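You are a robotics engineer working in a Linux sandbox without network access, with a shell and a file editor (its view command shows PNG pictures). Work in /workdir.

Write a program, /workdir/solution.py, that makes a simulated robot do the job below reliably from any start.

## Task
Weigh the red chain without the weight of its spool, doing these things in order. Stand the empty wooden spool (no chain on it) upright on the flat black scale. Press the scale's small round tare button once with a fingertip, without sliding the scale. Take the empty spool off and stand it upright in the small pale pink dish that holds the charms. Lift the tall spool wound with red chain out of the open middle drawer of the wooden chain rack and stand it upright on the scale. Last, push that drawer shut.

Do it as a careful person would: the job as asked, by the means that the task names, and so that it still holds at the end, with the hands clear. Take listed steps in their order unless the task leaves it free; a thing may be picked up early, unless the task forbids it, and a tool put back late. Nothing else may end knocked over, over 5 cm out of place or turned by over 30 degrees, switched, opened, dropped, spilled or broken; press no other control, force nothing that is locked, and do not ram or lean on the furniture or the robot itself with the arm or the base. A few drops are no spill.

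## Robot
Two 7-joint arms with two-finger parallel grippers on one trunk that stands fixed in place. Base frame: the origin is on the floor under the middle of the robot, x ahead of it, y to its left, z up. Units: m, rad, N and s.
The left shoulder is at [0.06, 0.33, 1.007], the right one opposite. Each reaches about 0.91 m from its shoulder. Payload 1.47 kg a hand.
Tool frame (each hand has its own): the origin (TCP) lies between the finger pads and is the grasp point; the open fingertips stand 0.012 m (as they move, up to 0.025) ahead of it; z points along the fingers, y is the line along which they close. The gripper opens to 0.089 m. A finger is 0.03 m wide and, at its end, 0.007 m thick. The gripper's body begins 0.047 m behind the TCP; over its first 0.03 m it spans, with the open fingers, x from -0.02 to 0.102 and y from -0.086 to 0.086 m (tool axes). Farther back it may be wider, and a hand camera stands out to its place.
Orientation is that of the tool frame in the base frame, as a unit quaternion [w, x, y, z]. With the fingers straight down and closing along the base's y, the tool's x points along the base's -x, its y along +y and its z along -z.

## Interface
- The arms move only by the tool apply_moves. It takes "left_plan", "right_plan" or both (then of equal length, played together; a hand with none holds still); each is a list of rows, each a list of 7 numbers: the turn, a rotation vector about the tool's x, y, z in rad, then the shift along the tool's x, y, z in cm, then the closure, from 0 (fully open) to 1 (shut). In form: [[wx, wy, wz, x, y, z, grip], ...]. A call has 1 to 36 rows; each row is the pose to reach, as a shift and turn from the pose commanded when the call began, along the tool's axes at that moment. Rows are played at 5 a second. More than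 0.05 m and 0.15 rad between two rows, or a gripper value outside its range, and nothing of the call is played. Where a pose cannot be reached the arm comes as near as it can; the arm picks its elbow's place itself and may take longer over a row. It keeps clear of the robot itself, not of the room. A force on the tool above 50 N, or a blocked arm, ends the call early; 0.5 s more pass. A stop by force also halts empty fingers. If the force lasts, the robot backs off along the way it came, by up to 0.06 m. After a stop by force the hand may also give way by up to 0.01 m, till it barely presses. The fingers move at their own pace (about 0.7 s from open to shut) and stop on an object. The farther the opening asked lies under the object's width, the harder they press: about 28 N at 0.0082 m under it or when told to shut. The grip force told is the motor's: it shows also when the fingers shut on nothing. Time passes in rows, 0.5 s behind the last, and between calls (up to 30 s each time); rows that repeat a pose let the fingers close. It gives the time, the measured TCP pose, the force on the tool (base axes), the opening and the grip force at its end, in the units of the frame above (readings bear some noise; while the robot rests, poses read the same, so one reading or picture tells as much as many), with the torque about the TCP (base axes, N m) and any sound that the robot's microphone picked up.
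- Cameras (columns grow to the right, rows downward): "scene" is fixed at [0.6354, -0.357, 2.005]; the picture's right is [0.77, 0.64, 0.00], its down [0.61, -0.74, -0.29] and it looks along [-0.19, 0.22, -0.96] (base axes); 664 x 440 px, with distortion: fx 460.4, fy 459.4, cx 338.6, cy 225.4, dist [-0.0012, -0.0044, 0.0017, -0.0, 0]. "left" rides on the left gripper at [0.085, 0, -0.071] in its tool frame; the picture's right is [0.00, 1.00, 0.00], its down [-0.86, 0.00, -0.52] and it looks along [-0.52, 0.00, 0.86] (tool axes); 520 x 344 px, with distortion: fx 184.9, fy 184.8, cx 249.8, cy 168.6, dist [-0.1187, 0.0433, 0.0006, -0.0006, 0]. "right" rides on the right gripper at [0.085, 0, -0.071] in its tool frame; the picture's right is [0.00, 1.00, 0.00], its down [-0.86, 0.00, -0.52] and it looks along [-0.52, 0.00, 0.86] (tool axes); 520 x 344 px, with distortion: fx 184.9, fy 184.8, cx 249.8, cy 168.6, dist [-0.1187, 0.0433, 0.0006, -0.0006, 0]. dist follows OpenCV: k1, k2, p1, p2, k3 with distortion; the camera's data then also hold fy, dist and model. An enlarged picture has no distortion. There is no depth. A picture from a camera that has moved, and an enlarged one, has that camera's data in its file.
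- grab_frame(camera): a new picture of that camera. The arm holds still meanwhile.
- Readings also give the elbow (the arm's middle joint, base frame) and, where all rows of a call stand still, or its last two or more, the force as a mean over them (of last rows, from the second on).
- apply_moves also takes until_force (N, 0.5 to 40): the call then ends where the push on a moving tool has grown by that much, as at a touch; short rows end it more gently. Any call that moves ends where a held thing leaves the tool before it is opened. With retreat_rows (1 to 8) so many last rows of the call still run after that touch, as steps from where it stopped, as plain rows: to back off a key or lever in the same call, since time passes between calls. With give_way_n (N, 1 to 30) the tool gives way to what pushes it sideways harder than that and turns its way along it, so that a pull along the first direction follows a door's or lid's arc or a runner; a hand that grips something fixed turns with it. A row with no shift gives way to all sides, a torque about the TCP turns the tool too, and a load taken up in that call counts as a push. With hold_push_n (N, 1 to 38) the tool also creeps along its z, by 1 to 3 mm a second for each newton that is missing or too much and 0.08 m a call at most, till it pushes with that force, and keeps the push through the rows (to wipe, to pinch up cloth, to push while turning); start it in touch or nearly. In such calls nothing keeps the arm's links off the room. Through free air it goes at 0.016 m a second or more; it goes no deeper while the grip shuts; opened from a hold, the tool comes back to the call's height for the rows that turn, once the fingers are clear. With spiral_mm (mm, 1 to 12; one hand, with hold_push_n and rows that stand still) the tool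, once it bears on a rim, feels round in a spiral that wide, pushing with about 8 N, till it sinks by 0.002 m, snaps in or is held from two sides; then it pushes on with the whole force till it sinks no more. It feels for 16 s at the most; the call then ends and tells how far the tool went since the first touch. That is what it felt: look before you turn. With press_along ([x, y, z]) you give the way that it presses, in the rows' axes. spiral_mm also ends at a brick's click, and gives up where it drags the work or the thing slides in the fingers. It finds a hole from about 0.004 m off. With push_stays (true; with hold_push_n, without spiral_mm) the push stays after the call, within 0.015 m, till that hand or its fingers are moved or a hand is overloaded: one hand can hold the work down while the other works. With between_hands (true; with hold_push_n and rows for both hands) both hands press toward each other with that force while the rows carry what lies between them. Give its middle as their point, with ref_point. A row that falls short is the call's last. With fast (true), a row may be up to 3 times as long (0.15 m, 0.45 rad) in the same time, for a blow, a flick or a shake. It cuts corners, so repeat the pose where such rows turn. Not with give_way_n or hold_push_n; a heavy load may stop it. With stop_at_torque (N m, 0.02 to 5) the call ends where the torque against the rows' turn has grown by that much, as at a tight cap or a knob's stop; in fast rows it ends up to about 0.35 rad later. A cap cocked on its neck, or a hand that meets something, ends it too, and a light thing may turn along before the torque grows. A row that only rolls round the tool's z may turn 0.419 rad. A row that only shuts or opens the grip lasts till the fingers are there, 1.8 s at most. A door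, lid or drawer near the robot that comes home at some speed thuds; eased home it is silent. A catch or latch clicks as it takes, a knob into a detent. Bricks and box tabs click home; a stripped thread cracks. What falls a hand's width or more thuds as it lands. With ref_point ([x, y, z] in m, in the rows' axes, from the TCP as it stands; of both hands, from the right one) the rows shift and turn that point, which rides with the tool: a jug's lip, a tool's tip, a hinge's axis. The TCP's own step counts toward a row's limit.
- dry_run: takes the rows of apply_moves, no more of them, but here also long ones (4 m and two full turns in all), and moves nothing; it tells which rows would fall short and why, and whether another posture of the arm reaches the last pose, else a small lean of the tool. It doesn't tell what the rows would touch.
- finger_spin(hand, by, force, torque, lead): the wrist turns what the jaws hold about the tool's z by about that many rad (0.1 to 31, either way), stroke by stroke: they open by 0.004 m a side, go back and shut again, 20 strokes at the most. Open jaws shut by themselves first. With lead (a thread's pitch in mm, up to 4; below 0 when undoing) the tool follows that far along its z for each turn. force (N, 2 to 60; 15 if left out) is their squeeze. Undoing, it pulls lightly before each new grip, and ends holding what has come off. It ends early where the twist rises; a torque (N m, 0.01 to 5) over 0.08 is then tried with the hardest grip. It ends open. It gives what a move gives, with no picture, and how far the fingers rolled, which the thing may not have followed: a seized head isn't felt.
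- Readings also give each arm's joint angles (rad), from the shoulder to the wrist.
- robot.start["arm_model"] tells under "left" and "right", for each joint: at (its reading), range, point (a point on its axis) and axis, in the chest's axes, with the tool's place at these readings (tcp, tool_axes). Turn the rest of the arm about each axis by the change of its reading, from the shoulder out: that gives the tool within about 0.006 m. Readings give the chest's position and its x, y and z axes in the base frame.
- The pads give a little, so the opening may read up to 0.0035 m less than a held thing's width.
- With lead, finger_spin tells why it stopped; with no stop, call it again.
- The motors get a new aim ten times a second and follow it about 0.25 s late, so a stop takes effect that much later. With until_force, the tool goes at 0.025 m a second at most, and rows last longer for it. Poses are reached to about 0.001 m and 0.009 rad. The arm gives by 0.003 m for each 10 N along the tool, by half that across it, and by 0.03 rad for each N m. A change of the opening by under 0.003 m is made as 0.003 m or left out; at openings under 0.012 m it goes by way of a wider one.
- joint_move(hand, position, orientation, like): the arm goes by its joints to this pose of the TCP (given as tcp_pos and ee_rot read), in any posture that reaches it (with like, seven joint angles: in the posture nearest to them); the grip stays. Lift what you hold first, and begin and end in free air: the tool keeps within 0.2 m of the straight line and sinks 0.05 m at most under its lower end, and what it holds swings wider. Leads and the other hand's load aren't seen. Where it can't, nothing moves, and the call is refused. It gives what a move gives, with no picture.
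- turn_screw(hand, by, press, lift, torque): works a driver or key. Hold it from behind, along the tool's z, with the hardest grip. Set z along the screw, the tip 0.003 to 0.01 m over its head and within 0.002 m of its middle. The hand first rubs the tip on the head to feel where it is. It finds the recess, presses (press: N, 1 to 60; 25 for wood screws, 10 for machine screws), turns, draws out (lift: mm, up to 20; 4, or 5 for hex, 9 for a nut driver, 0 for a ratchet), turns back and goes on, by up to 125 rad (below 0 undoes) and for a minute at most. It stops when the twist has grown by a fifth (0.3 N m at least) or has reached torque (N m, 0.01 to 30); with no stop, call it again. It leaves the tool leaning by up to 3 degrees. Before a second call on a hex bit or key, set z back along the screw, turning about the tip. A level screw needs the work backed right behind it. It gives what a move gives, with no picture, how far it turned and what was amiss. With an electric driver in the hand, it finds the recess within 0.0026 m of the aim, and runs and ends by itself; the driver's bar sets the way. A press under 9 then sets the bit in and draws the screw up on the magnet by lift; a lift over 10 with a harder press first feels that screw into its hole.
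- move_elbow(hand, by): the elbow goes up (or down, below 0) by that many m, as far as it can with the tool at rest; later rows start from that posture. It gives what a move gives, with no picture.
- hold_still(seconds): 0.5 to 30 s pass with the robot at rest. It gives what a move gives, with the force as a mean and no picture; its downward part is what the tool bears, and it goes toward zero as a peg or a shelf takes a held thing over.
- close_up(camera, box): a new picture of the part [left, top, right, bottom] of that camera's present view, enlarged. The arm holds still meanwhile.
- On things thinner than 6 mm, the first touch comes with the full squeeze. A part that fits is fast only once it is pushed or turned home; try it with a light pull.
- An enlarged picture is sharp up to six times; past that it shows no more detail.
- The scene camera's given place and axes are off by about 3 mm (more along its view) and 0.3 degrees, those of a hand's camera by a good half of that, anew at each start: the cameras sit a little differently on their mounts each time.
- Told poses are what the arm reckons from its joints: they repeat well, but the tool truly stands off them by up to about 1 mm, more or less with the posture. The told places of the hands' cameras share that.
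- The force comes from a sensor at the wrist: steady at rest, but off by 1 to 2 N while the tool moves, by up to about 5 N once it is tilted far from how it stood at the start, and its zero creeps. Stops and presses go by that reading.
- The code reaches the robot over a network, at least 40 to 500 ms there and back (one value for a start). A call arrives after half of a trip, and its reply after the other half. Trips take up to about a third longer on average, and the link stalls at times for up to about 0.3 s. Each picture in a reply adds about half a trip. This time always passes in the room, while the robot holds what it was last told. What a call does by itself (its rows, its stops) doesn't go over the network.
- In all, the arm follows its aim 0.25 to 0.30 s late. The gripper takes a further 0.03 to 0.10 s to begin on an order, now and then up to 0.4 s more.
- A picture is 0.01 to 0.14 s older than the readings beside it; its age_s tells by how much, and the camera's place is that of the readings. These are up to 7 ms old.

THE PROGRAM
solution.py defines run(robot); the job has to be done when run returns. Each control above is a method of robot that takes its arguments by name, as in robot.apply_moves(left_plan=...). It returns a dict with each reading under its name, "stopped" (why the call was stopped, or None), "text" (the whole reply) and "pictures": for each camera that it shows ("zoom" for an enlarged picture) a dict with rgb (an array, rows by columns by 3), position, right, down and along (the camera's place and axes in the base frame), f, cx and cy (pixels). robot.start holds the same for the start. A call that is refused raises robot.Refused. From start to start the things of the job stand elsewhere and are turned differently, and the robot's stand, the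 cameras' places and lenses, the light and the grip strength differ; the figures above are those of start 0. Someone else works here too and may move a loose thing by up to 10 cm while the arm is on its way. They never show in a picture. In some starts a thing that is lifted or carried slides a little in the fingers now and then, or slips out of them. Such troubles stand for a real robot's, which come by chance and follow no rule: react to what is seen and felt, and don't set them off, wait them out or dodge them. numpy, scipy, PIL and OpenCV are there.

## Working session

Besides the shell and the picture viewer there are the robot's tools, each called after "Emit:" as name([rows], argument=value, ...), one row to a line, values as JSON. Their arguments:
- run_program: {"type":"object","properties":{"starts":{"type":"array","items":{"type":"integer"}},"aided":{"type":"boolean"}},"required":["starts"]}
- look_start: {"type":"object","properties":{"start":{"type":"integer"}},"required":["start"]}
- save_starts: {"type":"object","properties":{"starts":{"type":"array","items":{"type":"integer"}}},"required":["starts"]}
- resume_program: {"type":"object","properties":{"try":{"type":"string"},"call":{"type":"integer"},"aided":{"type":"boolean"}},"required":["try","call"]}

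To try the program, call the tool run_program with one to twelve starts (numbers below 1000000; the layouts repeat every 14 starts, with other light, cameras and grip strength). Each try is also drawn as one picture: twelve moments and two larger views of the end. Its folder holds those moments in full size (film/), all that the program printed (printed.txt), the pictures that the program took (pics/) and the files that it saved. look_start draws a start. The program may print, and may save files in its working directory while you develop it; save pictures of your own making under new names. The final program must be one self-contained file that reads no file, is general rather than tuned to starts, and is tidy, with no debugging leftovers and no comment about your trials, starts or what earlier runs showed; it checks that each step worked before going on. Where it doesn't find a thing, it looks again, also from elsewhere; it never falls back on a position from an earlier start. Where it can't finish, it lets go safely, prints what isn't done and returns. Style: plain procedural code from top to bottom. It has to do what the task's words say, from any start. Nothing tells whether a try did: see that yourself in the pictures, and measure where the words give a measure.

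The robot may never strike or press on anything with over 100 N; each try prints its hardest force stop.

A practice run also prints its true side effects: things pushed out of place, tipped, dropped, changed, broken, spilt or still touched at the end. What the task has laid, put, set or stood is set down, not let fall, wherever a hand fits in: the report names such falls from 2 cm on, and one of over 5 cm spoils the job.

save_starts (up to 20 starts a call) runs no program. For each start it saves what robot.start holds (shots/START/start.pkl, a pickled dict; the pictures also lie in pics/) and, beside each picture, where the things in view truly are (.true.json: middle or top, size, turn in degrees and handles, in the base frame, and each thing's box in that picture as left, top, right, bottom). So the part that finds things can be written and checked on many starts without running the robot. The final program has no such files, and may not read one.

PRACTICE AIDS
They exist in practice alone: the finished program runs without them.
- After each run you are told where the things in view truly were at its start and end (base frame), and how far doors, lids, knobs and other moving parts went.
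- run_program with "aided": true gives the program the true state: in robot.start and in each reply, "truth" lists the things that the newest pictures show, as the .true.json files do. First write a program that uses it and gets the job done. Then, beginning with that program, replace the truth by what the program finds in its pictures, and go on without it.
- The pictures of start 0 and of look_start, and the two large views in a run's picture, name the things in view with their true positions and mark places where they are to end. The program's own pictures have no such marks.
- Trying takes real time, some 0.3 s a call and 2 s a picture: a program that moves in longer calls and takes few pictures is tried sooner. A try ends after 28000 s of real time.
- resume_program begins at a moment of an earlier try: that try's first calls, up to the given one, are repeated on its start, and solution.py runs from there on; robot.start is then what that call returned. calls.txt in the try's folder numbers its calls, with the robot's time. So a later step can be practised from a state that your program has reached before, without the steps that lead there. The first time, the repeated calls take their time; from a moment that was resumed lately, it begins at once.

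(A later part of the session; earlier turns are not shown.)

```bash
cd /workdir; cat src/a_head.py src/b_geom.py src/c_plan.py
```

```text
"""Tare the scale with the empty spool, then put the spool of red chain on it.

Lengths are in metres and angles in radians, in the robot's base frame.
A hand's pose is [x, y, z, heading, tilt]: the jaws close along a level line,
and the fingers lean from straight down toward the heading by the tilt, with
the hand's camera on top. A thing's place is [x, y, z, heading, lean]: its
upward axis leans toward the heading by the lean.
"""
import cv2
import numpy as np
from scipy.spatial.transform import Rotation

HANDS = ("left", "right")
SPOOLS = ("empty", "red")
TITLES = dict(rack="the rack", scale="the scale", dish="the dish", empty="the empty spool", red="the red spool")
DEG = np.pi / 180
UP = np.array([0.0, 0.0, 1.0])

# Sizes of the things. Boxes are x0, x1, y0, y1, z0, z1, slant, with heights from the bench.
BENCH_Z = 0.94
CLUTTER_Z = BENCH_Z + 0.047         # the small things on the bench stay under this
SPOOL_R, SPOOL_H, BARREL_R, BORE_R = 0.0135, 0.043, 0.0067, 0.0035
DISH_R, DISH_Z = 0.048, BENCH_Z + 0.022
DISH_FLOOR_R, DISH_FLOOR_Z = 0.038, BENCH_Z + 0.004
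DISH_WALL = (0.037, 0.041, -0.0125, 0.0125, 0.0, 0.022, 0.36)
CHARM_H = 0.0015
SCALE_Z = BENCH_Z + 0.018
SCALE_HALF, SCALE_CORNER = (0.085, 0.11), 0.021
SCALE_BOX = (-0.085, 0.085, -0.11, 0.11, -1.0, 0.018, 0.0)
PAN_AT, DISPLAY_AT, BUTTON_AT = (0.0, 0.018), (0.0, -0.086), (0.056, -0.086)
DISPLAY_HALF = (0.030, 0.012)
BUTTON_R, BUTTON_Z = 0.009, SCALE_Z + 0.003

# The furniture, in the rack's frame. That lies at the front foot of the rack's
# right side: x runs the way that the drawers shut, y along them.
TRAY_Z = BENCH_Z + 0.14
TRAY_BOX = (-0.045, 0.068, 0.031, 0.386, -1.0, 0.14, 0.0)
DRAWER_TRAVEL = 0.125
DRAWER_POST = (-0.076, 0.027)       # bare wood beside the hanging chains
POST_Z = BENCH_Z + 0.2
DRAWER_BOXES = [(-0.099, -0.051, 0.015, 0.402, 0.11, 0.247, 0.22), (-0.06, 0.077, 0.006, 0.411, 0.125, 0.203, 0.0)]
RACK_BOX = (-0.009, 0.26, -0.005, 0.422, 0.0, 0.38, 0.265)
BESIDE_RACK = [(-0.07, 0.4, 0.43, 0.8, 0.0, 0.6, 0.0), (-0.2, 0.4, 0.6, 0.9, 0.0, 1.0, 0.0),
               (-0.4, -0.2, 0.68, 1.2, 0.0, 1.0, 0.0)]
BENCH_BOX = (-0.227, 2.0, -2.0, 0.5, -1.0, 0.0, 0.0)
OFF_BENCH = [(-2.0, -0.227, -2.0, 2.0, -2.0, 2.0, 0.0), (-2.0, -0.075, -0.308, 2.0, -2.0, 2.0, 0.0),
             (0.262, 2.0, -0.308, 2.0, -2.0, 2.0, 0.0)]
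OPEN_BENCH = (-2.0, 2.0, -2.0, -0.01, -1.0, 0.0, 0.0)
WORK_MIDDLE, WORK_REACH = (0.05, -0.35), 0.45
BENCH_LOOKOUTS = [(0.08, -0.2), (-0.05, -0.45), (0.2, -0.45), (-0.05, -0.68)]
TRAY_LOOKOUTS = [(0.0, 0.17), (0.0, 0.09), (0.0, 0.28)]

# The gripper, in tool axes. Balls are x, y, z, radius; a finger's y counts from its pad.
FULL_WIDTH = 0.0887
STRADDLE = 0.048                    # the opening for a spool that stands free
NARROW = 0.039                      # fits between the pegs of the drawer
FLANGE_AT = np.array([0.0, 0.0, -0.001])         # where a free spool's top is held
DRAWER_FLANGE_AT = np.array([-0.005, 0.0, 0.007])
DRAWER_TILT = 20 * DEG              # clears the drawer's front and the drawer above
TIP_Z = 0.018                       # where a lying spool is held
FINGERTIP = np.array([-0.015, 0.0, 0.023])       # the lower edge of the shut fingers
FINGER_BALLS = np.array([(x, 0.0035, 0.0205, 0.0035) for x in (-0.012, 0.0, 0.012)]
                        + [(x, 0.004, 0.009, 0.0065) for x in (-0.009, 0.009)]
                        + [(0.0, 0.007, -0.008, 0.015), (0.0, 0.012, -0.032, 0.019), (0.0, 0.037, -0.055, 0.021)])
HAND_BALLS = np.array([(0.003, y, z, 0.04) for y in (-0.025, 0.025) for z in (-0.078, -0.105, -0.135)]
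                      + [(0.0, 0.0, z, 0.054) for z in (-0.17, -0.21, -0.25)]
                      + [(-0.04, 0.0, -0.105, 0.032), (0.06, 0.0, -0.11, 0.02), (0.092, 0.0, -0.083, 0.027)])
LINK_R = 0.068

# The way of a spool's foot off its peg, and on to where the hand looks from: back, up and the tool's tilt.
OFF_PEG = [(0.0, 0.0, DRAWER_TILT), (0.0, 0.022, DRAWER_TILT), (0.0, 0.04, 24 * DEG), (-0.004, 0.078, 32 * DEG),
           (-0.004, 0.12, 41 * DEG), (0.1, 0.125, 42 * DEG)]

arms = {}           # each arm's joints, from robot.start
now = {}            # the newest readings
closure = {}        # what each gripper was last told
found = {}          # the places where the things were last seen
kept = {}           # pictures for later use: the bench, and the grain on each spool's top
tumbled = {}        # for spools that have fallen, the likeness of grain by which their top is known again
unsure = set()      # those of them of which no end has been seen yet
held = {}           # the grip of the hand that holds a spool


class Stuck(Exception):
    """A step of the job can't be done."""


class Slipped(Exception):
    """A spool has left the fingers."""


# ---------------------------------------------------------------- geometry

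def wrap(angle):
    return (angle + np.pi) % (2 * np.pi) - np.pi


def level(heading):
    """The level unit vector of a heading."""
    return np.stack([np.cos(heading), np.sin(heading), np.zeros_like(heading)], -1)


def grid(*values):
    """Every combination of the values, as flat arrays."""
    return [column.ravel() for column in np.meshgrid(*values, indexing="ij")]


def on(place, local, z=0.0):
    """The base-frame points at height z for points given in a thing's own frame."""
    return np.array([place[0], place[1], z]) + np.array(local) @ level(place[3] + np.array([0, np.pi / 2]))


def gap(a, b):
    """The level distance between points."""
    return np.linalg.norm(np.asarray(a)[..., :2] - np.asarray(b)[..., :2], axis=-1)


def spots_around(centre, reach, step, z):
    x, y = grid(*[np.arange(-reach, reach + step / 2, step)] * 2)
    return np.column_stack([centre[0] + x, centre[1] + y, np.full(len(x), z)])[np.hypot(x, y) <= reach]


def axis_of(place):
    """The upward axes of things."""
    return UP * np.cos(place[..., 4:5]) + level(place[..., 3]) * np.sin(place[..., 4:5])


def place_of(middle, axis):
    """The places of spools, given their middles and upward axes."""
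    angles = np.stack([np.arctan2(axis[..., 1], axis[..., 0]), np.arccos(np.clip(axis[..., 2], -1, 1))], -1)
    return np.concatenate([middle, angles], -1)


def lying(place):
    return np.abs(np.cos(place[..., 4])) < 0.7


def half_height(lean):
    """How high a spool's middle is over its lowest point."""
    return SPOOL_H / 2 * np.abs(np.cos(lean)) + SPOOL_R * np.abs(np.sin(lean))


def tool_axes(pose):
    """The rotation matrices of poses."""
    ahead, tilt = level(pose[..., 3]), pose[..., 4:5]
    x = ahead * np.cos(tilt) + UP * np.sin(tilt)
    z = ahead * np.sin(tilt) - UP * np.cos(tilt)
    return np.stack([x, np.cross(z, x), z], -1)


def pose_for(point, tool_point, heading, tilt):
    """The poses that bring a point of the tool to a point of the room."""
    heading, tilt = np.broadcast_arrays(heading, tilt)
    pose = np.stack([0.0 * tilt, 0.0 * tilt, 0.0 * tilt, heading, tilt], -1)
    pose[..., :3] = point - tool_axes(pose) @ tool_point
    return pose


def shifted(pose, back=0.0, up=0.0):
    """The pose drawn back against its heading and raised."""
    pose = np.array(pose)
    pose[..., :3] += up * UP - back * level(pose[..., 3])
    return pose


def hover(pose):
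    """The pose from which a hand looks at its work and goes in."""
    return shifted(pose, 0.03, 0.06)


def apart(a, b):
    """How far poses differ, with a radian counted as 0.15 m."""
    return np.linalg.norm(a[..., :3] - b[..., :3], axis=-1) + 0.15 * np.abs(wrap(a[..., 3:] - b[..., 3:])).sum(-1)


def carried(grip, pose):
    """The places of a gripped spool at poses of the hand."""
    tool = tool_axes(pose)
    return place_of(pose[..., :3] + tool @ grip["middle"], tool @ grip["axis"])


# ---------------------------------------------------------------- the room

def boxes(place, sizes):
    """Solids for boxes that are given in a thing's frame."""
    return [(place[0], place[1], place[3], *size) for size in sizes]


def distance(points, solids):
    """How far points lie from the nearest of the solids; below 0 inside one."""
    at_x, at_y, turn, x0, x1, y0, y1, z0, z1, slant = np.transpose(solids)
    dx, dy, z = points[..., 0:1] - at_x, points[..., 1:2] - at_y, points[..., 2:3] - BENCH_Z
    x, y = dx * np.cos(turn) + dy * np.sin(turn) - slant * (z - z0), dy * np.cos(turn) - dx * np.sin(turn)
    out = np.stack([np.maximum(x0 - x, x - x1), np.maximum(y0 - y, y - y1), np.maximum(z0 - z, z - z1)])
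    return (np.linalg.norm(np.maximum(out, 0), axis=0) + np.minimum(out.max(0), 0)).min(-1)


def over(points, name, box):
    """Whether points lie over a box of a thing."""
    return distance(points[..., :3] * (1, 1, 0) + (BENCH_Z - 0.5) * UP, boxes(found[name], [box])) < 0


def inland(points):
    """How far inside the bench's edges points lie."""
    return distance(points, boxes(found["rack"], OFF_BENCH))


def ground(points):
    """The height of what a spool would rest on at the points."""
    return np.select([over(points, "rack", TRAY_BOX), over(points, "scale", SCALE_BOX),
                      gap(points, found["dish"]) < DISH_FLOOR_R], [TRAY_Z, SCALE_Z, DISH_FLOOR_Z + CHARM_H], BENCH_Z)


def furniture():
    """The solids of the rack, its drawer and what stands beside it."""
    return boxes(found["rack"], [RACK_BOX] + BESIDE_RACK) + boxes(found["drawer"], DRAWER_BOXES)


def spool_solids(but=None):
    solids = []
    for name in SPOOLS:
        if name in found and name != but:
            place = found[name]
            length, height = half_height(place[4] + np.pi / 2), place[2] + half_height(place[4]) - BENCH_Z
            solids += boxes(place, [(-length, length, -SPOOL_R, SPOOL_R, 0.0, height, 0.0)])
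    return solids


def standing_about(but=None):
    """The solids of all that is known to stand on the bench."""
    solids = furniture() + spool_solids(but)
    if "scale" in found:
        solids += boxes(found["scale"], [SCALE_BOX])
    if "dish" in found:
        solids += [(*found["dish"][:2], turn, *DISH_WALL) for turn in np.arange(12) * 30 * DEG]
    return solids


def surroundings(but=None):
    return standing_about(but) + boxes(found["rack"], [BENCH_BOX])

# ---------------------------------------------------------------- the arms' reach

def load_arms(start):
    chest = np.array(start["chest position"])
    for hand in HANDS:
        model = start["arm_model"][hand]
        axis = np.array(model["axis"])
        arms[hand] = dict(at=np.array(model["at"]), range=np.array(model["range"]),
                          point=np.array(model["point"]) + chest, tcp=np.array(model["tcp"]) + chest,
                          axis=axis / np.linalg.norm(axis, axis=1, keepdims=True),
                          tool=Rotation.from_matrix(np.transpose(model["tool_axes"])).as_matrix())


def bearing(hand, point):
    """The heading from a hand's shoulder to points."""
    away = np.asarray(point)[..., :2] - arms[hand]["point"][0, :2]
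    return np.arctan2(away[..., 1], away[..., 0])


def forward(hand, q):
    """TCP, tool axes, joint points and joint axes for rows of joint angles."""
    arm = arms[hand]
    turn, shift = np.tile(np.eye(3), (len(q), 1, 1)), np.zeros((len(q), 3))
    points, axes = [], []
    for point, axis, angle in zip(arm["point"], arm["axis"], (q - arm["at"]).T):
        points.append(turn @ point + shift)
        axes.append(turn @ axis)
        skew, angle = np.cross(np.eye(3), axis), angle[:, None, None]
        turn = turn @ (np.eye(3) + np.sin(angle) * skew + (1 - np.cos(angle)) * (skew @ skew))
        shift = points[-1] - turn @ point
    return turn @ arm["tcp"] + shift, turn @ arm["tool"], np.stack(points, 1), np.stack(axes, 1)


def follow(hand, q, poses, rounds):
    """The joint angles near q that reach the poses, and by how much each misses."""
    goal, limits = tool_axes(poses), arms[hand]["range"]
    for left in range(rounds, -1, -1):
        tcp, tool, points, axes = forward(hand, q)
        twist = Rotation.from_matrix(goal @ tool.transpose(0, 2, 1)).as_rotvec()
        error = np.hstack([poses[:, :3] - tcp, 0.3 * twist])
        if not left:
            return q, np.linalg.norm(error, axis=1)
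        rates = np.concatenate([np.cross(axes, tcp[:, None] - points), 0.3 * axes], 2)
        weights = np.linalg.solve(rates.transpose(0, 2, 1) @ rates + 2e-4 * np.eye(6), error[..., None])
        step = (rates @ weights)[..., 0]
        step /= np.maximum(1, np.abs(step).max(1, keepdims=True) / 0.3)
        q = np.clip(q + step, limits[:, 0] + 0.01, limits[:, 1] - 0.01)


def easy_posture(hand, poses):
    """Joint angles for poses with the elbow up, and whether each pose is reached so."""
    sign, toward = np.sign(arms[hand]["axis"][0, 2]), bearing(hand, poses)
    q = np.tile([0.0, 0.1, 0.0, 1.6, 0.0, 1.5, 0.0], (len(poses), 1))
    q[:, 0], q[:, 6] = sign * toward, sign * wrap(toward - poses[:, 3])
    q[:, 5] -= poses[:, 4]
    q, miss = follow(hand, q, poses, 14)
    return q, (miss < 0.001) & (q[:, 3] > 0.62) & (q[:, 3] < 2.85) & (np.abs(q[:, 6]) < 2.8)


def balls(hand, q, width, load=None):
    """Centres and radii of balls that cover the gripper, its load and the arm."""
    tcp, tool, points, _ = forward(hand, q)
    finger = FINGER_BALLS + (0, width / 2, 0, 0)
    local = [finger, finger * (1, -1, 1, 1), HAND_BALLS]
    if load:
        local.append([(*(load["middle"] + load["axis"] * along), 0.014) for along in (-0.011, 0.011)])
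    local = np.vstack(local)
    links = [points[:, a] + share * (points[:, b] - points[:, a])
             for a, b in ((0, 2), (3, 4)) for share in (0, 0.2, 0.4, 0.6, 0.8, 1)]
    centres = np.hstack([tcp[:, None] + local[:, :3] @ tool.transpose(0, 2, 1), np.stack(links, 1)])
    return centres, np.append(local[:, 3], [LINK_R] * len(links))


def other_hand(hand):
    return HANDS[hand == "left"]


def laden(hand):
    return held.get("hand") == hand


def strain(hand, stages, width, solids):
    """How awkward each choice is, given its pose at every stage; infinite where it can't be done."""
    cost = 0.15 * np.abs(wrap(stages[0][:, 3] - bearing(hand, stages[0])))
    for poses in stages:
        alive = np.flatnonzero(np.isfinite(cost))
        if not len(alive):
            break
        q, reached = easy_posture(hand, poses[alive])
        centres, radii = balls(hand, q, width)
        free = distance(centres, solids) - radii
        low = centres[..., 2] - radii < CLUTTER_Z
        extra = (2 * np.maximum(1.0 - q[:, 3], 0) + 2 * np.maximum(0.6 - q[:, 5], 0)
                 + 15 * np.maximum(np.minimum(radii, 0.03) - free, 0).sum(1)
                 + 10 * (low * radii * clutter(centres)).sum(1))
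        cost[alive] += np.where(reached & (free.min(1) > 0.001), extra, np.inf)
    return cost


def route_room(hand, q, solids):
    """The free room round each ball of a moving arm, from the solids and from the other arm."""
    centres, radii = balls(hand, q, now[hand + "_width"], held if laden(hand) else None)
    other = other_hand(hand)
    theirs, their_radii = balls(other, np.array([now[other + "_joint angles"]]), now[other + "_width"])
    large = their_radii > 0.01
    between = np.linalg.norm(centres[:, :, None] - theirs[0, large], axis=-1) - their_radii[large] - 0.02
    return np.minimum(distance(centres, solids), between.min(-1)) - radii


def route_costs(hand, routes, solids, needed, swivel):
    """What each route of four poses costs; infinite where the arm can't follow it with the room needed."""
    paths = np.concatenate([np.linspace(routes[:, k], routes[:, k + 1], 15)[1:] for k in range(3)])
    q = np.tile(now[hand + "_joint angles"], (len(routes), 1))
    least_bend, most_swivel = min(0.55, q[0, 3]) - 0.03, max(swivel, abs(q[0, 2]) + 0.2)
    cost, alive = np.zeros(len(routes)), np.arange(len(routes))
    if laden(hand):
        peril = 40 * np.exp(-np.maximum(inland(paths), -0.01) / 0.035) + 40 * (paths[..., 2] - BENCH_Z)
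        cost += (peril[1:] * np.linalg.norm(np.diff(paths[..., :3], axis=0), axis=-1)).sum(0)
    for poses in paths:
        reached, miss = follow(hand, q, poses[alive], 3)
        fine = ((miss < 0.002) & (reached[:, 3] > least_bend) & (reached[:, 3] < 2.9)
                & (np.abs(reached[:, 2]) < most_swivel) & (route_room(hand, reached, solids) > needed).all(1))
        cost[alive] += np.where(fine, np.linalg.norm(reached - q, axis=1), np.inf)
        q, alive = reached[fine], alive[fine]
        if not len(alive):
            return cost
    cost[alive] += 2 * np.linalg.norm(q - easy_posture(hand, routes[:1, 3])[0], axis=1)
    return cost


def plan_route(hand, goal):
    """Poses that lead a hand to the goal, or None. A spool is carried low and well inside the bench's edges."""
    start, goal = hand_pose(hand), np.array(goal)
    goal[3] = bearing(hand, goal) + wrap(goal[3] - bearing(hand, goal))
    small_things = (*BENCH_BOX[:5], CLUTTER_Z - BENCH_Z - 0.015, 0.0)
    solids = furniture() + boxes(found["rack"], [small_things]) + spool_solids(held.get("name"))
    ends = np.vstack([now[hand + "_joint angles"], easy_posture(hand, goal[None])[0]])
    at_ends = route_room(hand, ends, solids).min(0)
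    shoulder, random = arms[hand]["point"][0], np.random.default_rng(0)
    for count, spread, margin, swivel in ((60, 0.4, 0.02, 1.0), (200, 1, 0.02, 1.3), (200, 0.5, 0.01, 1.3),
                                          (500, 1, 0.004, np.pi)):
        needed = np.minimum(margin, at_ends - 0.004)
        routes = np.tile(np.linspace(start, goal, 4), (count, 1, 1))
        via, size = routes[1:, 1:3], (count - 1, 2)
        shares = np.sort(random.uniform(-0.1, 1.1, (*size, 3)).clip(0, 1), 1)
        via[...] = start + shares[..., [0, 0, 1, 2, 2]] * (goal - start)
        via[..., :2] += random.uniform(-0.15, 0.15, (*size, 2)) * spread
        via[..., 2] += 0.25 * spread * random.uniform(0, 1, size) ** (3 if laden(hand) else 1)
        if not laden(hand):
            via[..., :2] += random.uniform(-0.1, 0.6 * spread, (*size, 1)) * (shoulder[:2] - via[..., :2])
            via[..., 4] += random.uniform(-0.2, 0.5, size) * spread
        cost = route_costs(hand, routes, solids, needed, swivel)
        if np.isfinite(cost.min()):
            break
    else:
        return None
    for step in (0.08, 0.05, 0.03, 0.02) if laden(hand) else (0.04,):
        routes = np.tile(routes[np.argmin(cost)], (80, 1, 1))
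        routes[1:, 1:3] += random.normal(0, step, (79, 2, 5)) * (1, 1, 0.4, 3, 1) * (random.random((79, 2, 5)) < 0.5)
        cost = route_costs(hand, routes, solids, needed, swivel)
    return routes[np.argmin(cost), 1:]
```

```bash
cd /workdir; cat src/d_move.py src/g_job.py
```

```text
# ---------------------------------------------------------------- moving

def note(reply):
    now.update({key: value for key, value in reply.items() if key != "pictures"})
    return reply


def note_fall(name):
    tumbled[name] = 0.55
    unsure.add(name)


def hand_frame(hand):
    w, x, y, z = now[hand + "_ee_rot"]
    return np.array(now[hand + "_tcp_pos"]), Rotation.from_quat([x, y, z, w]).as_matrix()


def hand_pose(hand):
    """A hand's pose, with the heading counted the way that the wrist is wound."""
    tcp, tool = hand_frame(hand)
    heading = np.arctan2(tool[0, 1], -tool[1, 1])
    wound = bearing(hand, tcp) - np.sign(arms[hand]["axis"][0, 2]) * now[hand + "_joint angles"][6]
    return np.array([*tcp, wound + wrap(heading - wound), np.arctan2(tool[2, 0], -tool[2, 2])])


def play(robot, hand, poses, **options):
    """One call with a row for each pose. Tells why it was stopped, or None."""
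    tcp, tool = hand_frame(hand)
    poses = np.array(poses)
    turns = Rotation.from_matrix(tool.T @ tool_axes(poses)).as_rotvec()
    rows = np.column_stack([turns, 100 * (poses[:, :3] - tcp) @ tool, np.full(len(poses), closure[hand])])
    stopped = note(robot.apply_moves(**{hand + "_plan": rows.tolist()}, **options))["stopped"]
    if laden(hand) and now[hand + "_width"] < BARREL_R:
        place = carried(held, hand_pose(hand))
        found[held["name"]] = np.array([place[0], place[1], ground(place) + SPOOL_H / 2, 0.0, 0.0])
        note_fall(held["name"])
        held.clear()
        raise Slipped
    return stopped


def steps(start, corners, stride):
    """Poses along straight legs from the start through the corners, a stride apart at most."""
    poses = []
    for corner in corners:
        turn = np.linalg.norm(corner[3:] - start[3:])
        count = int(max(np.linalg.norm(corner[:3] - start[:3]) / stride, turn / 0.12)) + 1
        poses += list(np.linspace(start, corner, count + 1)[1:])
        start = corner
    return poses


def move(robot, hand, corners, stride=0.012, wound=False, **options):
    """Move a hand along straight legs. Tells why it was stopped, or None."""
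    start, corners = hand_pose(hand), np.array(corners)
    if not wound:
        corners[:, 3] = start[3] + wrap(corners[:, 3] - start[3])
    poses = steps(start, corners, stride)
    poses.append(poses[-1])
    longest = 30 if np.ptp(poses, axis=0)[3:].sum() < 2 else 16
    for part in np.array_split(poses, (len(poses) - 1) // longest + 1):
        stopped = play(robot, hand, part, **options)
        if stopped:
            return stopped
    return None


def set_width(robot, hand, width):
    wanted = float(np.clip(1 - width / FULL_WIDTH, 0, 1))
    if wanted != closure[hand]:
        closure[hand] = wanted
        note(robot.apply_moves(**{hand + "_plan": [[0.0] * 6 + [wanted]] * 3}))


def travel(robot, hand, goal):
    """Bring a hand to a pose through free air. Tells whether it got there."""
    for _ in range(4):
        if apart(hand_pose(hand), goal) < 0.006:
            return True
        route = plan_route(hand, goal)
        if route is None:
            return False
        move(robot, hand, route, stride=0.018 if laden(hand) else 0.04, wound=True)
    return apart(hand_pose(hand), goal) < 0.012


def park(robot, hand):
    """Draw a hand back beside its shoulder, out of the other's way and out of the picture."""
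    shoulder = arms[hand]["point"][0]
    side = np.sign(shoulder[1])
    outward, tilt = grid(side * np.array([-10, 5, 20, 35]) * DEG, np.array([10, 25]) * DEG)
    poses = pose_for(shoulder + 0.27 * level(outward) + 0.24 * UP, np.zeros(3), outward, tilt)
    if apart(poses, hand_pose(hand)).min() > 0.02:
        cost = strain(hand, [poses], FULL_WIDTH, furniture()) - side * outward
        for choice in np.argsort(cost)[:3]:
            if np.isfinite(cost[choice]) and travel(robot, hand, poses[choice]):
                break


# ---------------------------------------------------------------- choosing grips and rests

def tip_at(tilt):
    """The point of the tool that holds a lying spool with the fingers' lower corners just off the ground."""
    return np.array([-0.004 * tilt / (30 * DEG), 0.0, TIP_Z])


def grip_at(hand, name, pose, opening, cost, end=1):
    """A grip at a pose: where the spool sits in the tool, and the way in and out."""
    tool, place = tool_axes(pose), found[name]
    lift = max(CLUTTER_Z - ground(place), 0.025)
    return dict(hand=hand, name=name, opening=opening, cost=cost + 0.5 * apart(hover(pose), hand_pose(hand)),
                middle=(place[:3] - pose[:3]) @ tool, axis=end * axis_of(place) @ tool,
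                hover=hover(pose), way_in=[shifted(pose, 0, 0.022), pose], way_out=[shifted(pose, 0, lift)])


def drawer_grips(hand, name):
    """The grip on a spool that stands in the drawer. It leaves over the drawer's right side, toward the bench."""
    rack, place = found["rack"], found[name]
    way = off_peg(place[:3] - SPOOL_H / 2 * UP)
    q, reached = easy_posture(hand, way)
    leftward = level(rack[3] + np.pi / 2)
    high, swing, tilt, beyond = grid([3, 4], np.arange(0, -46, -15) * DEG, np.array([0, 8]) * DEG, [0.085, 0.05])
    outside = way[high] + np.outer(swing, (0, 0, 0, 1, 0)) + np.outer(tilt, (0, 0, 0, 0, 1))
    outside[:, :3] -= np.outer((place[:3] - rack[:3]) @ leftward + beyond, leftward)
    stages = [way[high] + share * (outside - way[high]) for share in (1, 0.75, 0.5, 0.25)]
    cost = strain(hand, stages, 2 * SPOOL_R, furniture()) / 4 + 0.3 * (high - 3) - swing + tilt - 8 * (beyond - 0.085)
    best = np.argmin(cost)
    if lying(place) or not reached.all() or not np.isfinite(cost[best]):
        return []
    grip = grip_at(hand, name, way[0], NARROW, cost[best] + 2 * max(0.0, 1 - q[:, 3].min()))
    return [dict(grip, hover=way[-1], way_in=way[-2::-1], way_out=[*way[1:high[best] + 1], outside[best]])]


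def grips(hand, name):
    """The ways in which a hand can take a spool where it is, each at its easiest heading."""
    place = found[name]
    if over(place, "rack", TRAY_BOX):
        return drawer_grips(hand, name)
    middle, axis = place[:3], axis_of(place)
    top, any_way = middle + SPOOL_H / 2 * UP, bearing(hand, place) + np.arange(-90, 91, 15) * DEG
    if lying(place):
        ways = []
        for end in (1, -1):
            along, flange = np.array([place[3] + (end < 0) * np.pi]), middle + 0.02 * end * axis
            for point, opening, heading, tilts, fee in ((flange, NARROW, along, (-30, -25, -20, 0, 20, 40), 0.0),
                                                        (middle, 0.033, along, (-20, 0, 20, 35, 50), 0.5),
                                                        (middle, 0.056, along + np.pi / 2, (0, 20, 35, 50), 0.7)):
                ways += [(point, tip_at(tilt), opening, heading, tilt, fee, end if name in unsure else 1)
                         for tilt in np.array(tilts) * DEG]
    elif axis[2] > 0:
        ways = [(top, FLANGE_AT, STRADDLE, any_way, tilt, 0.5 * abs(tilt - 30 * DEG), 1)
                for tilt in np.arange(10, 51, 10) * DEG]
    else:
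        ways = [(top, tip_at(-30 * DEG), STRADDLE, any_way, tilt, 3 * abs(tilt - 60 * DEG), 1)
                for tilt in np.array([40, 50, 60]) * DEG]
    choices, solids = [], surroundings(name)
    for point, tool_point, opening, heading, tilt, fee, end in ways:
        poses = pose_for(point, tool_point, heading, tilt)
        cost = strain(hand, [poses, hover(poses)], opening, solids) + fee
        if np.isfinite(cost.min()):
            best = np.argmin(cost + 0.5 * apart(hover(poses), hand_pose(hand)))
            choices.append(grip_at(hand, name, poses[best], opening, cost[best], end))
    return choices


def goal_spots(goal):
    """Where a spool may stand on the scale or in the dish, and a fee for being off the middle."""
    if goal == "dish":
        return np.array([[*found["dish"][:2], DISH_FLOOR_Z + CHARM_H]]), np.zeros(1)
    radius, angle = grid([0.015, 0.03], np.arange(8) * 45 * DEG)
    radius, angle = np.append(0, radius), np.append(0, angle)
    return on(found["scale"], PAN_AT, SCALE_Z) + radius[:, None] * level(angle), 20 * radius


def bench_spots(name):
    """Bare spots of the bench near a spool and in easy reach, and a fee for each."""
    spots = spots_around(on(found["rack"], WORK_MIDDLE), 0.34, 0.025, BENCH_Z)
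    free, margin = distance(spots + 0.01 * UP, standing_about(name)), inland(spots)
    stretch = np.min([gap(spots, arms[hand]["point"][0]) for hand in HANDS], axis=0)
    fees = (4 * clutter(spots) + 3 * gap(spots, found[name]) + 15 * np.maximum(stretch - 0.6, 0)
            + 3 * np.exp(-np.abs(free) / 0.025) + 3 * np.exp(-np.abs(margin) / 0.04))
    fees[(free < 0.028) | (margin < 0.03) | (ground(spots) > BENCH_Z)] = np.inf
    best = np.argsort(fees)[:90]
    return spots[best], fees[best]


def rests(grip, spots, fees, upright):
    """Poses that stand or lay a gripped spool on the spots, their heights of rest and their costs."""
    hand, tilts = grip["hand"], np.arange(-35, 71, 5) * DEG
    lean = carried(grip, pose_for(np.zeros(3), np.zeros(3), 0.0, tilts))[:, 4]
    off = lean if upright else np.abs(lean - np.pi / 2)
    nearest = np.argsort(off + 0.1 * np.abs(tilts - 30 * DEG))[:4]
    fitting = nearest[off[nearest] < (13 if upright else 21) * DEG]
    swings = np.arange(-60, 61, 20) if upright else np.arange(-120, 121, 30)
    spot, swing, k = grid(np.arange(len(spots)), swings * DEG, fitting)
    middles = spots[spot] + np.outer(half_height(lean[k]), UP)
    poses = pose_for(middles, grip["middle"], bearing(hand, middles) + swing, tilts[k])
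    cost = strain(hand, [poses, shifted(poses, 0, 0.047)], grip["opening"], surroundings(grip["name"]))
    return poses, spots[spot, 2], cost + fees[spot] + 3 * off[k]


def onward(name, places, goal):
    """How awkward it is for the better hand to take spools from these places and stand them on the goal."""
    flat, solids, costs = lying(places[0]), surroundings(name), []
    tilt, put_tilt = (-30 * DEG, 60 * DEG) if flat else (30 * DEG, 35 * DEG)
    spots, _ = goal_spots(goal)
    spot, swing = grid(np.arange(len(spots)), np.arange(-60, 61, 20) * DEG)
    for hand in HANDS:
        take = pose_for(places[:, :3] + 0.02 * axis_of(places), tip_at(tilt) if flat else FLANGE_AT,
                        places[:, 3] if flat else bearing(hand, places), tilt)
        put = pose_for(spots[spot] + SPOOL_H * UP, tip_at(tilt) if flat else FLANGE_AT,
                       bearing(hand, spots[spot]) + swing, put_tilt)
        putting = min(strain(hand, [put], STRADDLE, solids).min(), 8 if flat else np.inf)
        costs.append(strain(hand, [take, hover(take)], STRADDLE, solids) + putting)
    return np.min(costs, axis=0)


def easiest_rest(grip, poses, heights, cost, on_goal):
    if not np.isfinite(cost).any():
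        return None
    best = np.argmin(cost + 0.5 * apart(poses, hand_pose(grip["hand"])) * laden(grip["hand"]))
    lift = max(CLUTTER_Z - heights[best], 0.025)
    return dict(hand=grip["hand"], opening=0.0, cost=cost[best], on_goal=on_goal, pose=poses[best], lift=lift,
                hover=shifted(poses[best], 0.045 * on_goal, lift))


def goal_rest(grip, goal):
    """The easiest way to stand a gripped spool on the goal, or None."""
    return easiest_rest(grip, *rests(grip, *goal_spots(goal), True), True)


def bench_rest(grip, goal):
    """A halt on the bench from which a new grip gets the spool to the goal, or None."""
    spots, fees = bench_spots(grip["name"])
    for upright in (True, False):
        poses, heights, cost = rests(grip, spots, fees, upright)
        usable = np.isfinite(cost)
        if usable.any():
            places = carried(grip, poses[usable])
            places[:, 4] = 0 if upright else np.pi / 2
            places[:, 2] = BENCH_Z + half_height(places[:, 4])
            cost[usable] += onward(grip["name"], places, goal)
            if np.isfinite(cost).any():
                return easiest_rest(grip, poses, heights, cost, False)
    return None


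def plan_grip(name, goal):
    """The easiest grip that brings a spool straight to the goal, else to a halt on the bench."""
    choices = sorted((grip for hand in HANDS for grip in grips(hand, name)), key=lambda grip: grip["cost"])
    direct = [(grip["cost"] + rest["cost"], k) for k, grip in enumerate(choices) if (rest := goal_rest(grip, goal))]
    if direct:
        return choices[min(direct)[1]]
    for grip in choices:
        if bench_rest(grip, goal):
            return grip
    raise Stuck(f"no hand can bring {TITLES[name]} to {TITLES[goal]}")


def plan_rest(goal):
    rest = goal_rest(held, goal) or bench_rest(held, goal)
    if rest is None:
        raise Stuck(f"{TITLES[goal]} is out of reach")
    return rest


def plan_press():
    """The easiest pose that puts a fingertip on the tare button."""
    button, choices = on(found["scale"], BUTTON_AT, BUTTON_Z), []
    swing, tilt = grid(np.arange(-60, 61, 20) * DEG, np.arange(20, 51, 5) * DEG)
    for hand in HANDS:
        poses = pose_for(button, FINGERTIP, bearing(hand, button) + swing, tilt)
        cost = (strain(hand, [shifted(poses, 0, 0.004)], 0.0, surroundings())
                + strain(hand, [hover(poses)], FULL_WIDTH, surroundings())
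                + 0.5 * np.abs(tilt - 25 * DEG) + 0.5 * apart(hover(poses), hand_pose(hand)))
        pose = poses[np.argmin(cost)]
        choices.append(dict(hand=hand, opening=FULL_WIDTH, cost=cost.min(), pose=pose, hover=hover(pose)))
    press = min(choices, key=lambda choice: choice["cost"])
    if not np.isfinite(press["cost"]):
        raise Stuck("the tare button is out of reach")
    return press


def plan_push():
    """The hand that pushes the drawer, and its poses before the drawer, short of the end and past the end."""
    rack, choices = found["rack"], []
    inward, tip = level(rack[3]), FINGERTIP * (-1, 1, 1)
    now_at, shut_at = on(found["drawer"], DRAWER_POST, POST_Z), on(rack, DRAWER_POST, POST_Z) + DRAWER_TRAVEL * inward
    swing, tilt = grid(np.arange(-30, 31, 10) * DEG, np.arange(45, 86, 5) * DEG)
    stages = [pose_for(point, tip, rack[3] + swing, tilt)
              for point in (now_at - 0.05 * inward, shut_at - 0.02 * inward, shut_at + 0.015 * inward)]
    for hand in HANDS:
        cost = (strain(hand, stages[:1], 0.0, surroundings())
                + strain(hand, stages[1:2], 0.0, boxes(rack, [RACK_BOX, BENCH_BOX] + BESIDE_RACK) + spool_solids())
                + strain(hand, stages[2:], 0.0, boxes(rack, BESIDE_RACK))
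                + np.abs(swing) + 0.3 * np.abs(tilt - 60 * DEG))
        choices.append((cost.min(), hand, [poses[np.argmin(cost)] for poses in stages]))
    cost, hand, poses = min(choices, key=lambda choice: choice[0])
    if not np.isfinite(cost):
        raise Stuck("the drawer is out of reach")
    return hand, poses


# ---------------------------------------------------------------- the job

def go_to(robot, hand, pose, opening):
    """Clear the other hand away and bring this one to a pose."""
    park(robot, other_hand(hand))
    set_width(robot, hand, opening)
    if not travel(robot, hand, pose):
        raise Stuck(f"the {hand} hand finds no free way")


def close_in(robot, name, plan, *details):
    """Bring a hand over its work on a thing, and plan anew until the thing is seen where it was before."""
    choice = plan(*details)
    for leeway in np.arange(1, 11) * 0.003:
        hand, expected = choice["hand"], found[name]
        go_to(robot, hand, choice["hover"], choice["opening"])
        if not choice.get("on_goal", True):
            return choice
        camera = find(robot, name, hand)
        before, choice = choice, plan(*details)
        agrees = gap(expected, found[name]) < leeway and apart(before["hover"], choice["hover"]) < 0.02 + leeway
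        if agrees and choice["hand"] == hand and (camera == hand or held):
            if apart(hand_pose(hand), choice["hover"]) > 0.03:
                go_to(robot, hand, choice["hover"], choice["opening"])
            set_width(robot, hand, choice["opening"])
            return choice
    raise Stuck(f"{TITLES[name]} can't be seen well enough")


def pick(robot, name, goal):
    """Take hold of a spool and lift it clear. Tells whether that worked."""
    grip = close_in(robot, name, plan_grip, name, goal)
    hand = grip["hand"]
    if over(found[name], "rack", TRAY_BOX):
        refit_rack(robot, hand)
    way = [grip["hover"], *grip["way_in"]]
    if not move(robot, hand, way[:-1], until_force=8):
        move(robot, hand, way[-1:], 0.003, until_force=5)
    if apart(hand_pose(hand), way[-1]) < 0.007:
        set_width(robot, hand, 0.0)
    if not 0.012 < now[hand + "_width"] < grip["opening"] - 0.005:
        set_width(robot, hand, grip["opening"])
        nearest = np.argmin(apart(np.array(way), hand_pose(hand)))
        move(robot, hand, way[max(nearest - 1, 0)::-1])
        return False
    held.update(grip)
    try:
        move(robot, hand, grip["way_out"][:1], 0.007)
        if len(grip["way_out"]) > 1:
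            move(robot, hand, grip["way_out"][1:], 0.016)
    except Slipped:
        nearest = np.argmin(apart(np.array(grip["way_out"]), hand_pose(hand)))
        move(robot, hand, grip["way_out"][min(nearest + 1, len(grip["way_out"]) - 1):])
        raise
    return True


def lower(robot, pose):
    """Let the held spool down to about a pose, and leave it there if it is felt to rest. Tells whether it was."""
    hand, name = held["hand"], held["name"]
    move(robot, hand, [shifted(pose, 0, 0.012)], 0.004, until_force=6)
    for _ in range(2):
        touched = move(robot, hand, [shifted(pose, 0, -0.01)], 0.001, until_force=3)
        if hand_pose(hand)[2] < pose[2] + 0.004:
            break
    if touched:
        place = carried(held, hand_pose(hand))
        place[4] = np.round(place[4] / (np.pi / 2)) * np.pi / 2
        place[2] = ground(place) + half_height(place[4])
        found[name], opening = place, held["opening"]
        held.clear()
        set_width(robot, hand, opening)
    move(robot, hand, [shifted(hand_pose(hand), 0, 0.025), hover(pose)], 0.01)
    return bool(touched)


def put(robot, goal):
    """Set the held spool down on the goal, or at a halt on the way. Tells whether it was the goal."""
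    for _ in range(3):
        rest = close_in(robot, goal, plan_rest, goal)
        move(robot, rest["hand"], [shifted(rest["pose"], 0, rest["lift"])])
        if lower(robot, rest["pose"]):
            return rest["on_goal"]
    raise Stuck(f"{TITLES[goal]} isn't felt where it is seen")


def stands_on(name, goal):
    """Whether a spool was last seen upright on the scale's pan or on the dish's floor."""
    middle, reach = (found["dish"], 0.03) if goal == "dish" else (on(found["scale"], PAN_AT), 0.06)
    return found[name][4] < 0.3 and gap(found[name], middle) < reach


def bring(robot, name, goal):
    """Stand a spool upright on the scale or in the dish, however it lies and wherever it gets to."""
    if name not in found:
        find(robot, name)
    for _ in range(10):
        try:
            if not pick(robot, name, goal):
                continue
            hand = held["hand"]
            on_goal = put(robot, goal)
        except Slipped:
            note(robot.hold_still(seconds=2))
            find(robot, name)
            continue
        if on_goal:
            find(robot, goal, hand)
        find(robot, name, hand)
        if on_goal and name not in tumbled and stands_on(name, goal):
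            return
    raise Stuck(f"{TITLES[name]} won't stand where it should")


def tare(robot):
    """Press the tare button once; again only if it neither clicked nor set the display to zero."""
    for _ in range(4):
        press = close_in(robot, "scale", plan_press)
        hand, pose = press["hand"], press["pose"]
        if shows_zero(robot, hand):
            find(robot, "empty", hand)
            if not stands_on("empty", "scale"):
                bring(robot, "empty", "scale")
                continue
        go_to(robot, hand, press["hover"], 0.0)
        move(robot, hand, [shifted(pose, 0, 0.025), shifted(pose, 0, 0.007)], 0.008)
        rows = steps(hand_pose(hand), [shifted(hand_pose(hand), 0, -0.015)], 0.001)
        play(robot, hand, rows + [shifted(rows[-1], 0, up) for up in (0.008, 0.02)], until_force=6, retreat_rows=2)
        clicked = "click" in now["text"]
        move(robot, hand, [press["hover"]], 0.01)
        set_width(robot, hand, FULL_WIDTH)
        if clicked or shows_zero(robot, hand):
            return
    raise Stuck("the tare button doesn't answer")


def shut_drawer(robot):
    """Push the drawer in by its right post, and ease it home till it latches or is seen to be shut."""
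    for _ in range(3):
        hand, (before, short, past) = plan_push()
        go_to(robot, hand, before, 0.0)
        stopped = move(robot, hand, [short], 0.008, until_force=15) or move(robot, hand, [past], 0.002, until_force=10)
        home = stopped and apart(hand_pose(hand), past) < 0.027
        latched = home and "click" in now["text"]
        move(robot, hand, [before])
        park(robot, hand)
        place = None if latched else drawer_out(robot)
        if home and place is None:
            found["drawer"] = np.array([*on(found["rack"], (DRAWER_TRAVEL, 0), BENCH_Z), *found["rack"][3:]])
            return
        if place is not None:
            found["drawer"] = place
    raise Stuck("the drawer won't shut")


def check_spools(robot):
    """See that both spools still stand where they belong, and put right what doesn't."""
    for name, goal in (("empty", "dish"), ("red", "scale")):
        find(robot, goal)
        find(robot, name)
        if not stands_on(name, goal):
            bring(robot, name, goal)


def let_go(robot):
    """Set a spool that is still held down on a bare spot of the bench, or else on what lies under it."""
    hand, name = held["hand"], held["name"]
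    place = found[name] = carried(held, hand_pose(hand))
    pose = shifted(hand_pose(hand), 0, ground(place) + half_height(place[4]) - place[2])
    rest = easiest_rest(held, *rests(held, *bench_spots(name), not lying(place)), False)
    try:
        if rest and travel(robot, hand, rest["hover"]):
            pose = rest["pose"]
        if not lower(robot, pose):
            print(f"There is no safe place for {TITLES[name]}; it is still held.")
    except Slipped:
        print(f"On the way down, {TITLES[name]} slipped out.")


def run(robot):
    note(robot.start)
    load_arms(robot.start)
    closure.update(left=0.0, right=0.0)
    to_do = ["stand the empty spool on the scale", "press the tare button", "stand the empty spool in the dish",
             "stand the red spool on the scale", "shut the drawer", "check the spools"]
    try:
        survey(robot)
        bring(robot, "empty", "scale")
        to_do.pop(0)
        tare(robot)
        to_do.pop(0)
        bring(robot, "empty", "dish")
        to_do.pop(0)
        bring(robot, "red", "scale")
        to_do.pop(0)
        shut_drawer(robot)
        to_do.pop(0)
        check_spools(robot)
        print("Done.")
    except (Stuck, robot.Refused) as trouble:
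        print(f"Stopped: {trouble}. Not done: {', '.join(to_do)}.")
        if held:
            let_go(robot)
    for hand in HANDS:
        if "rack" in found and not laden(hand):
            park(robot, hand)
```

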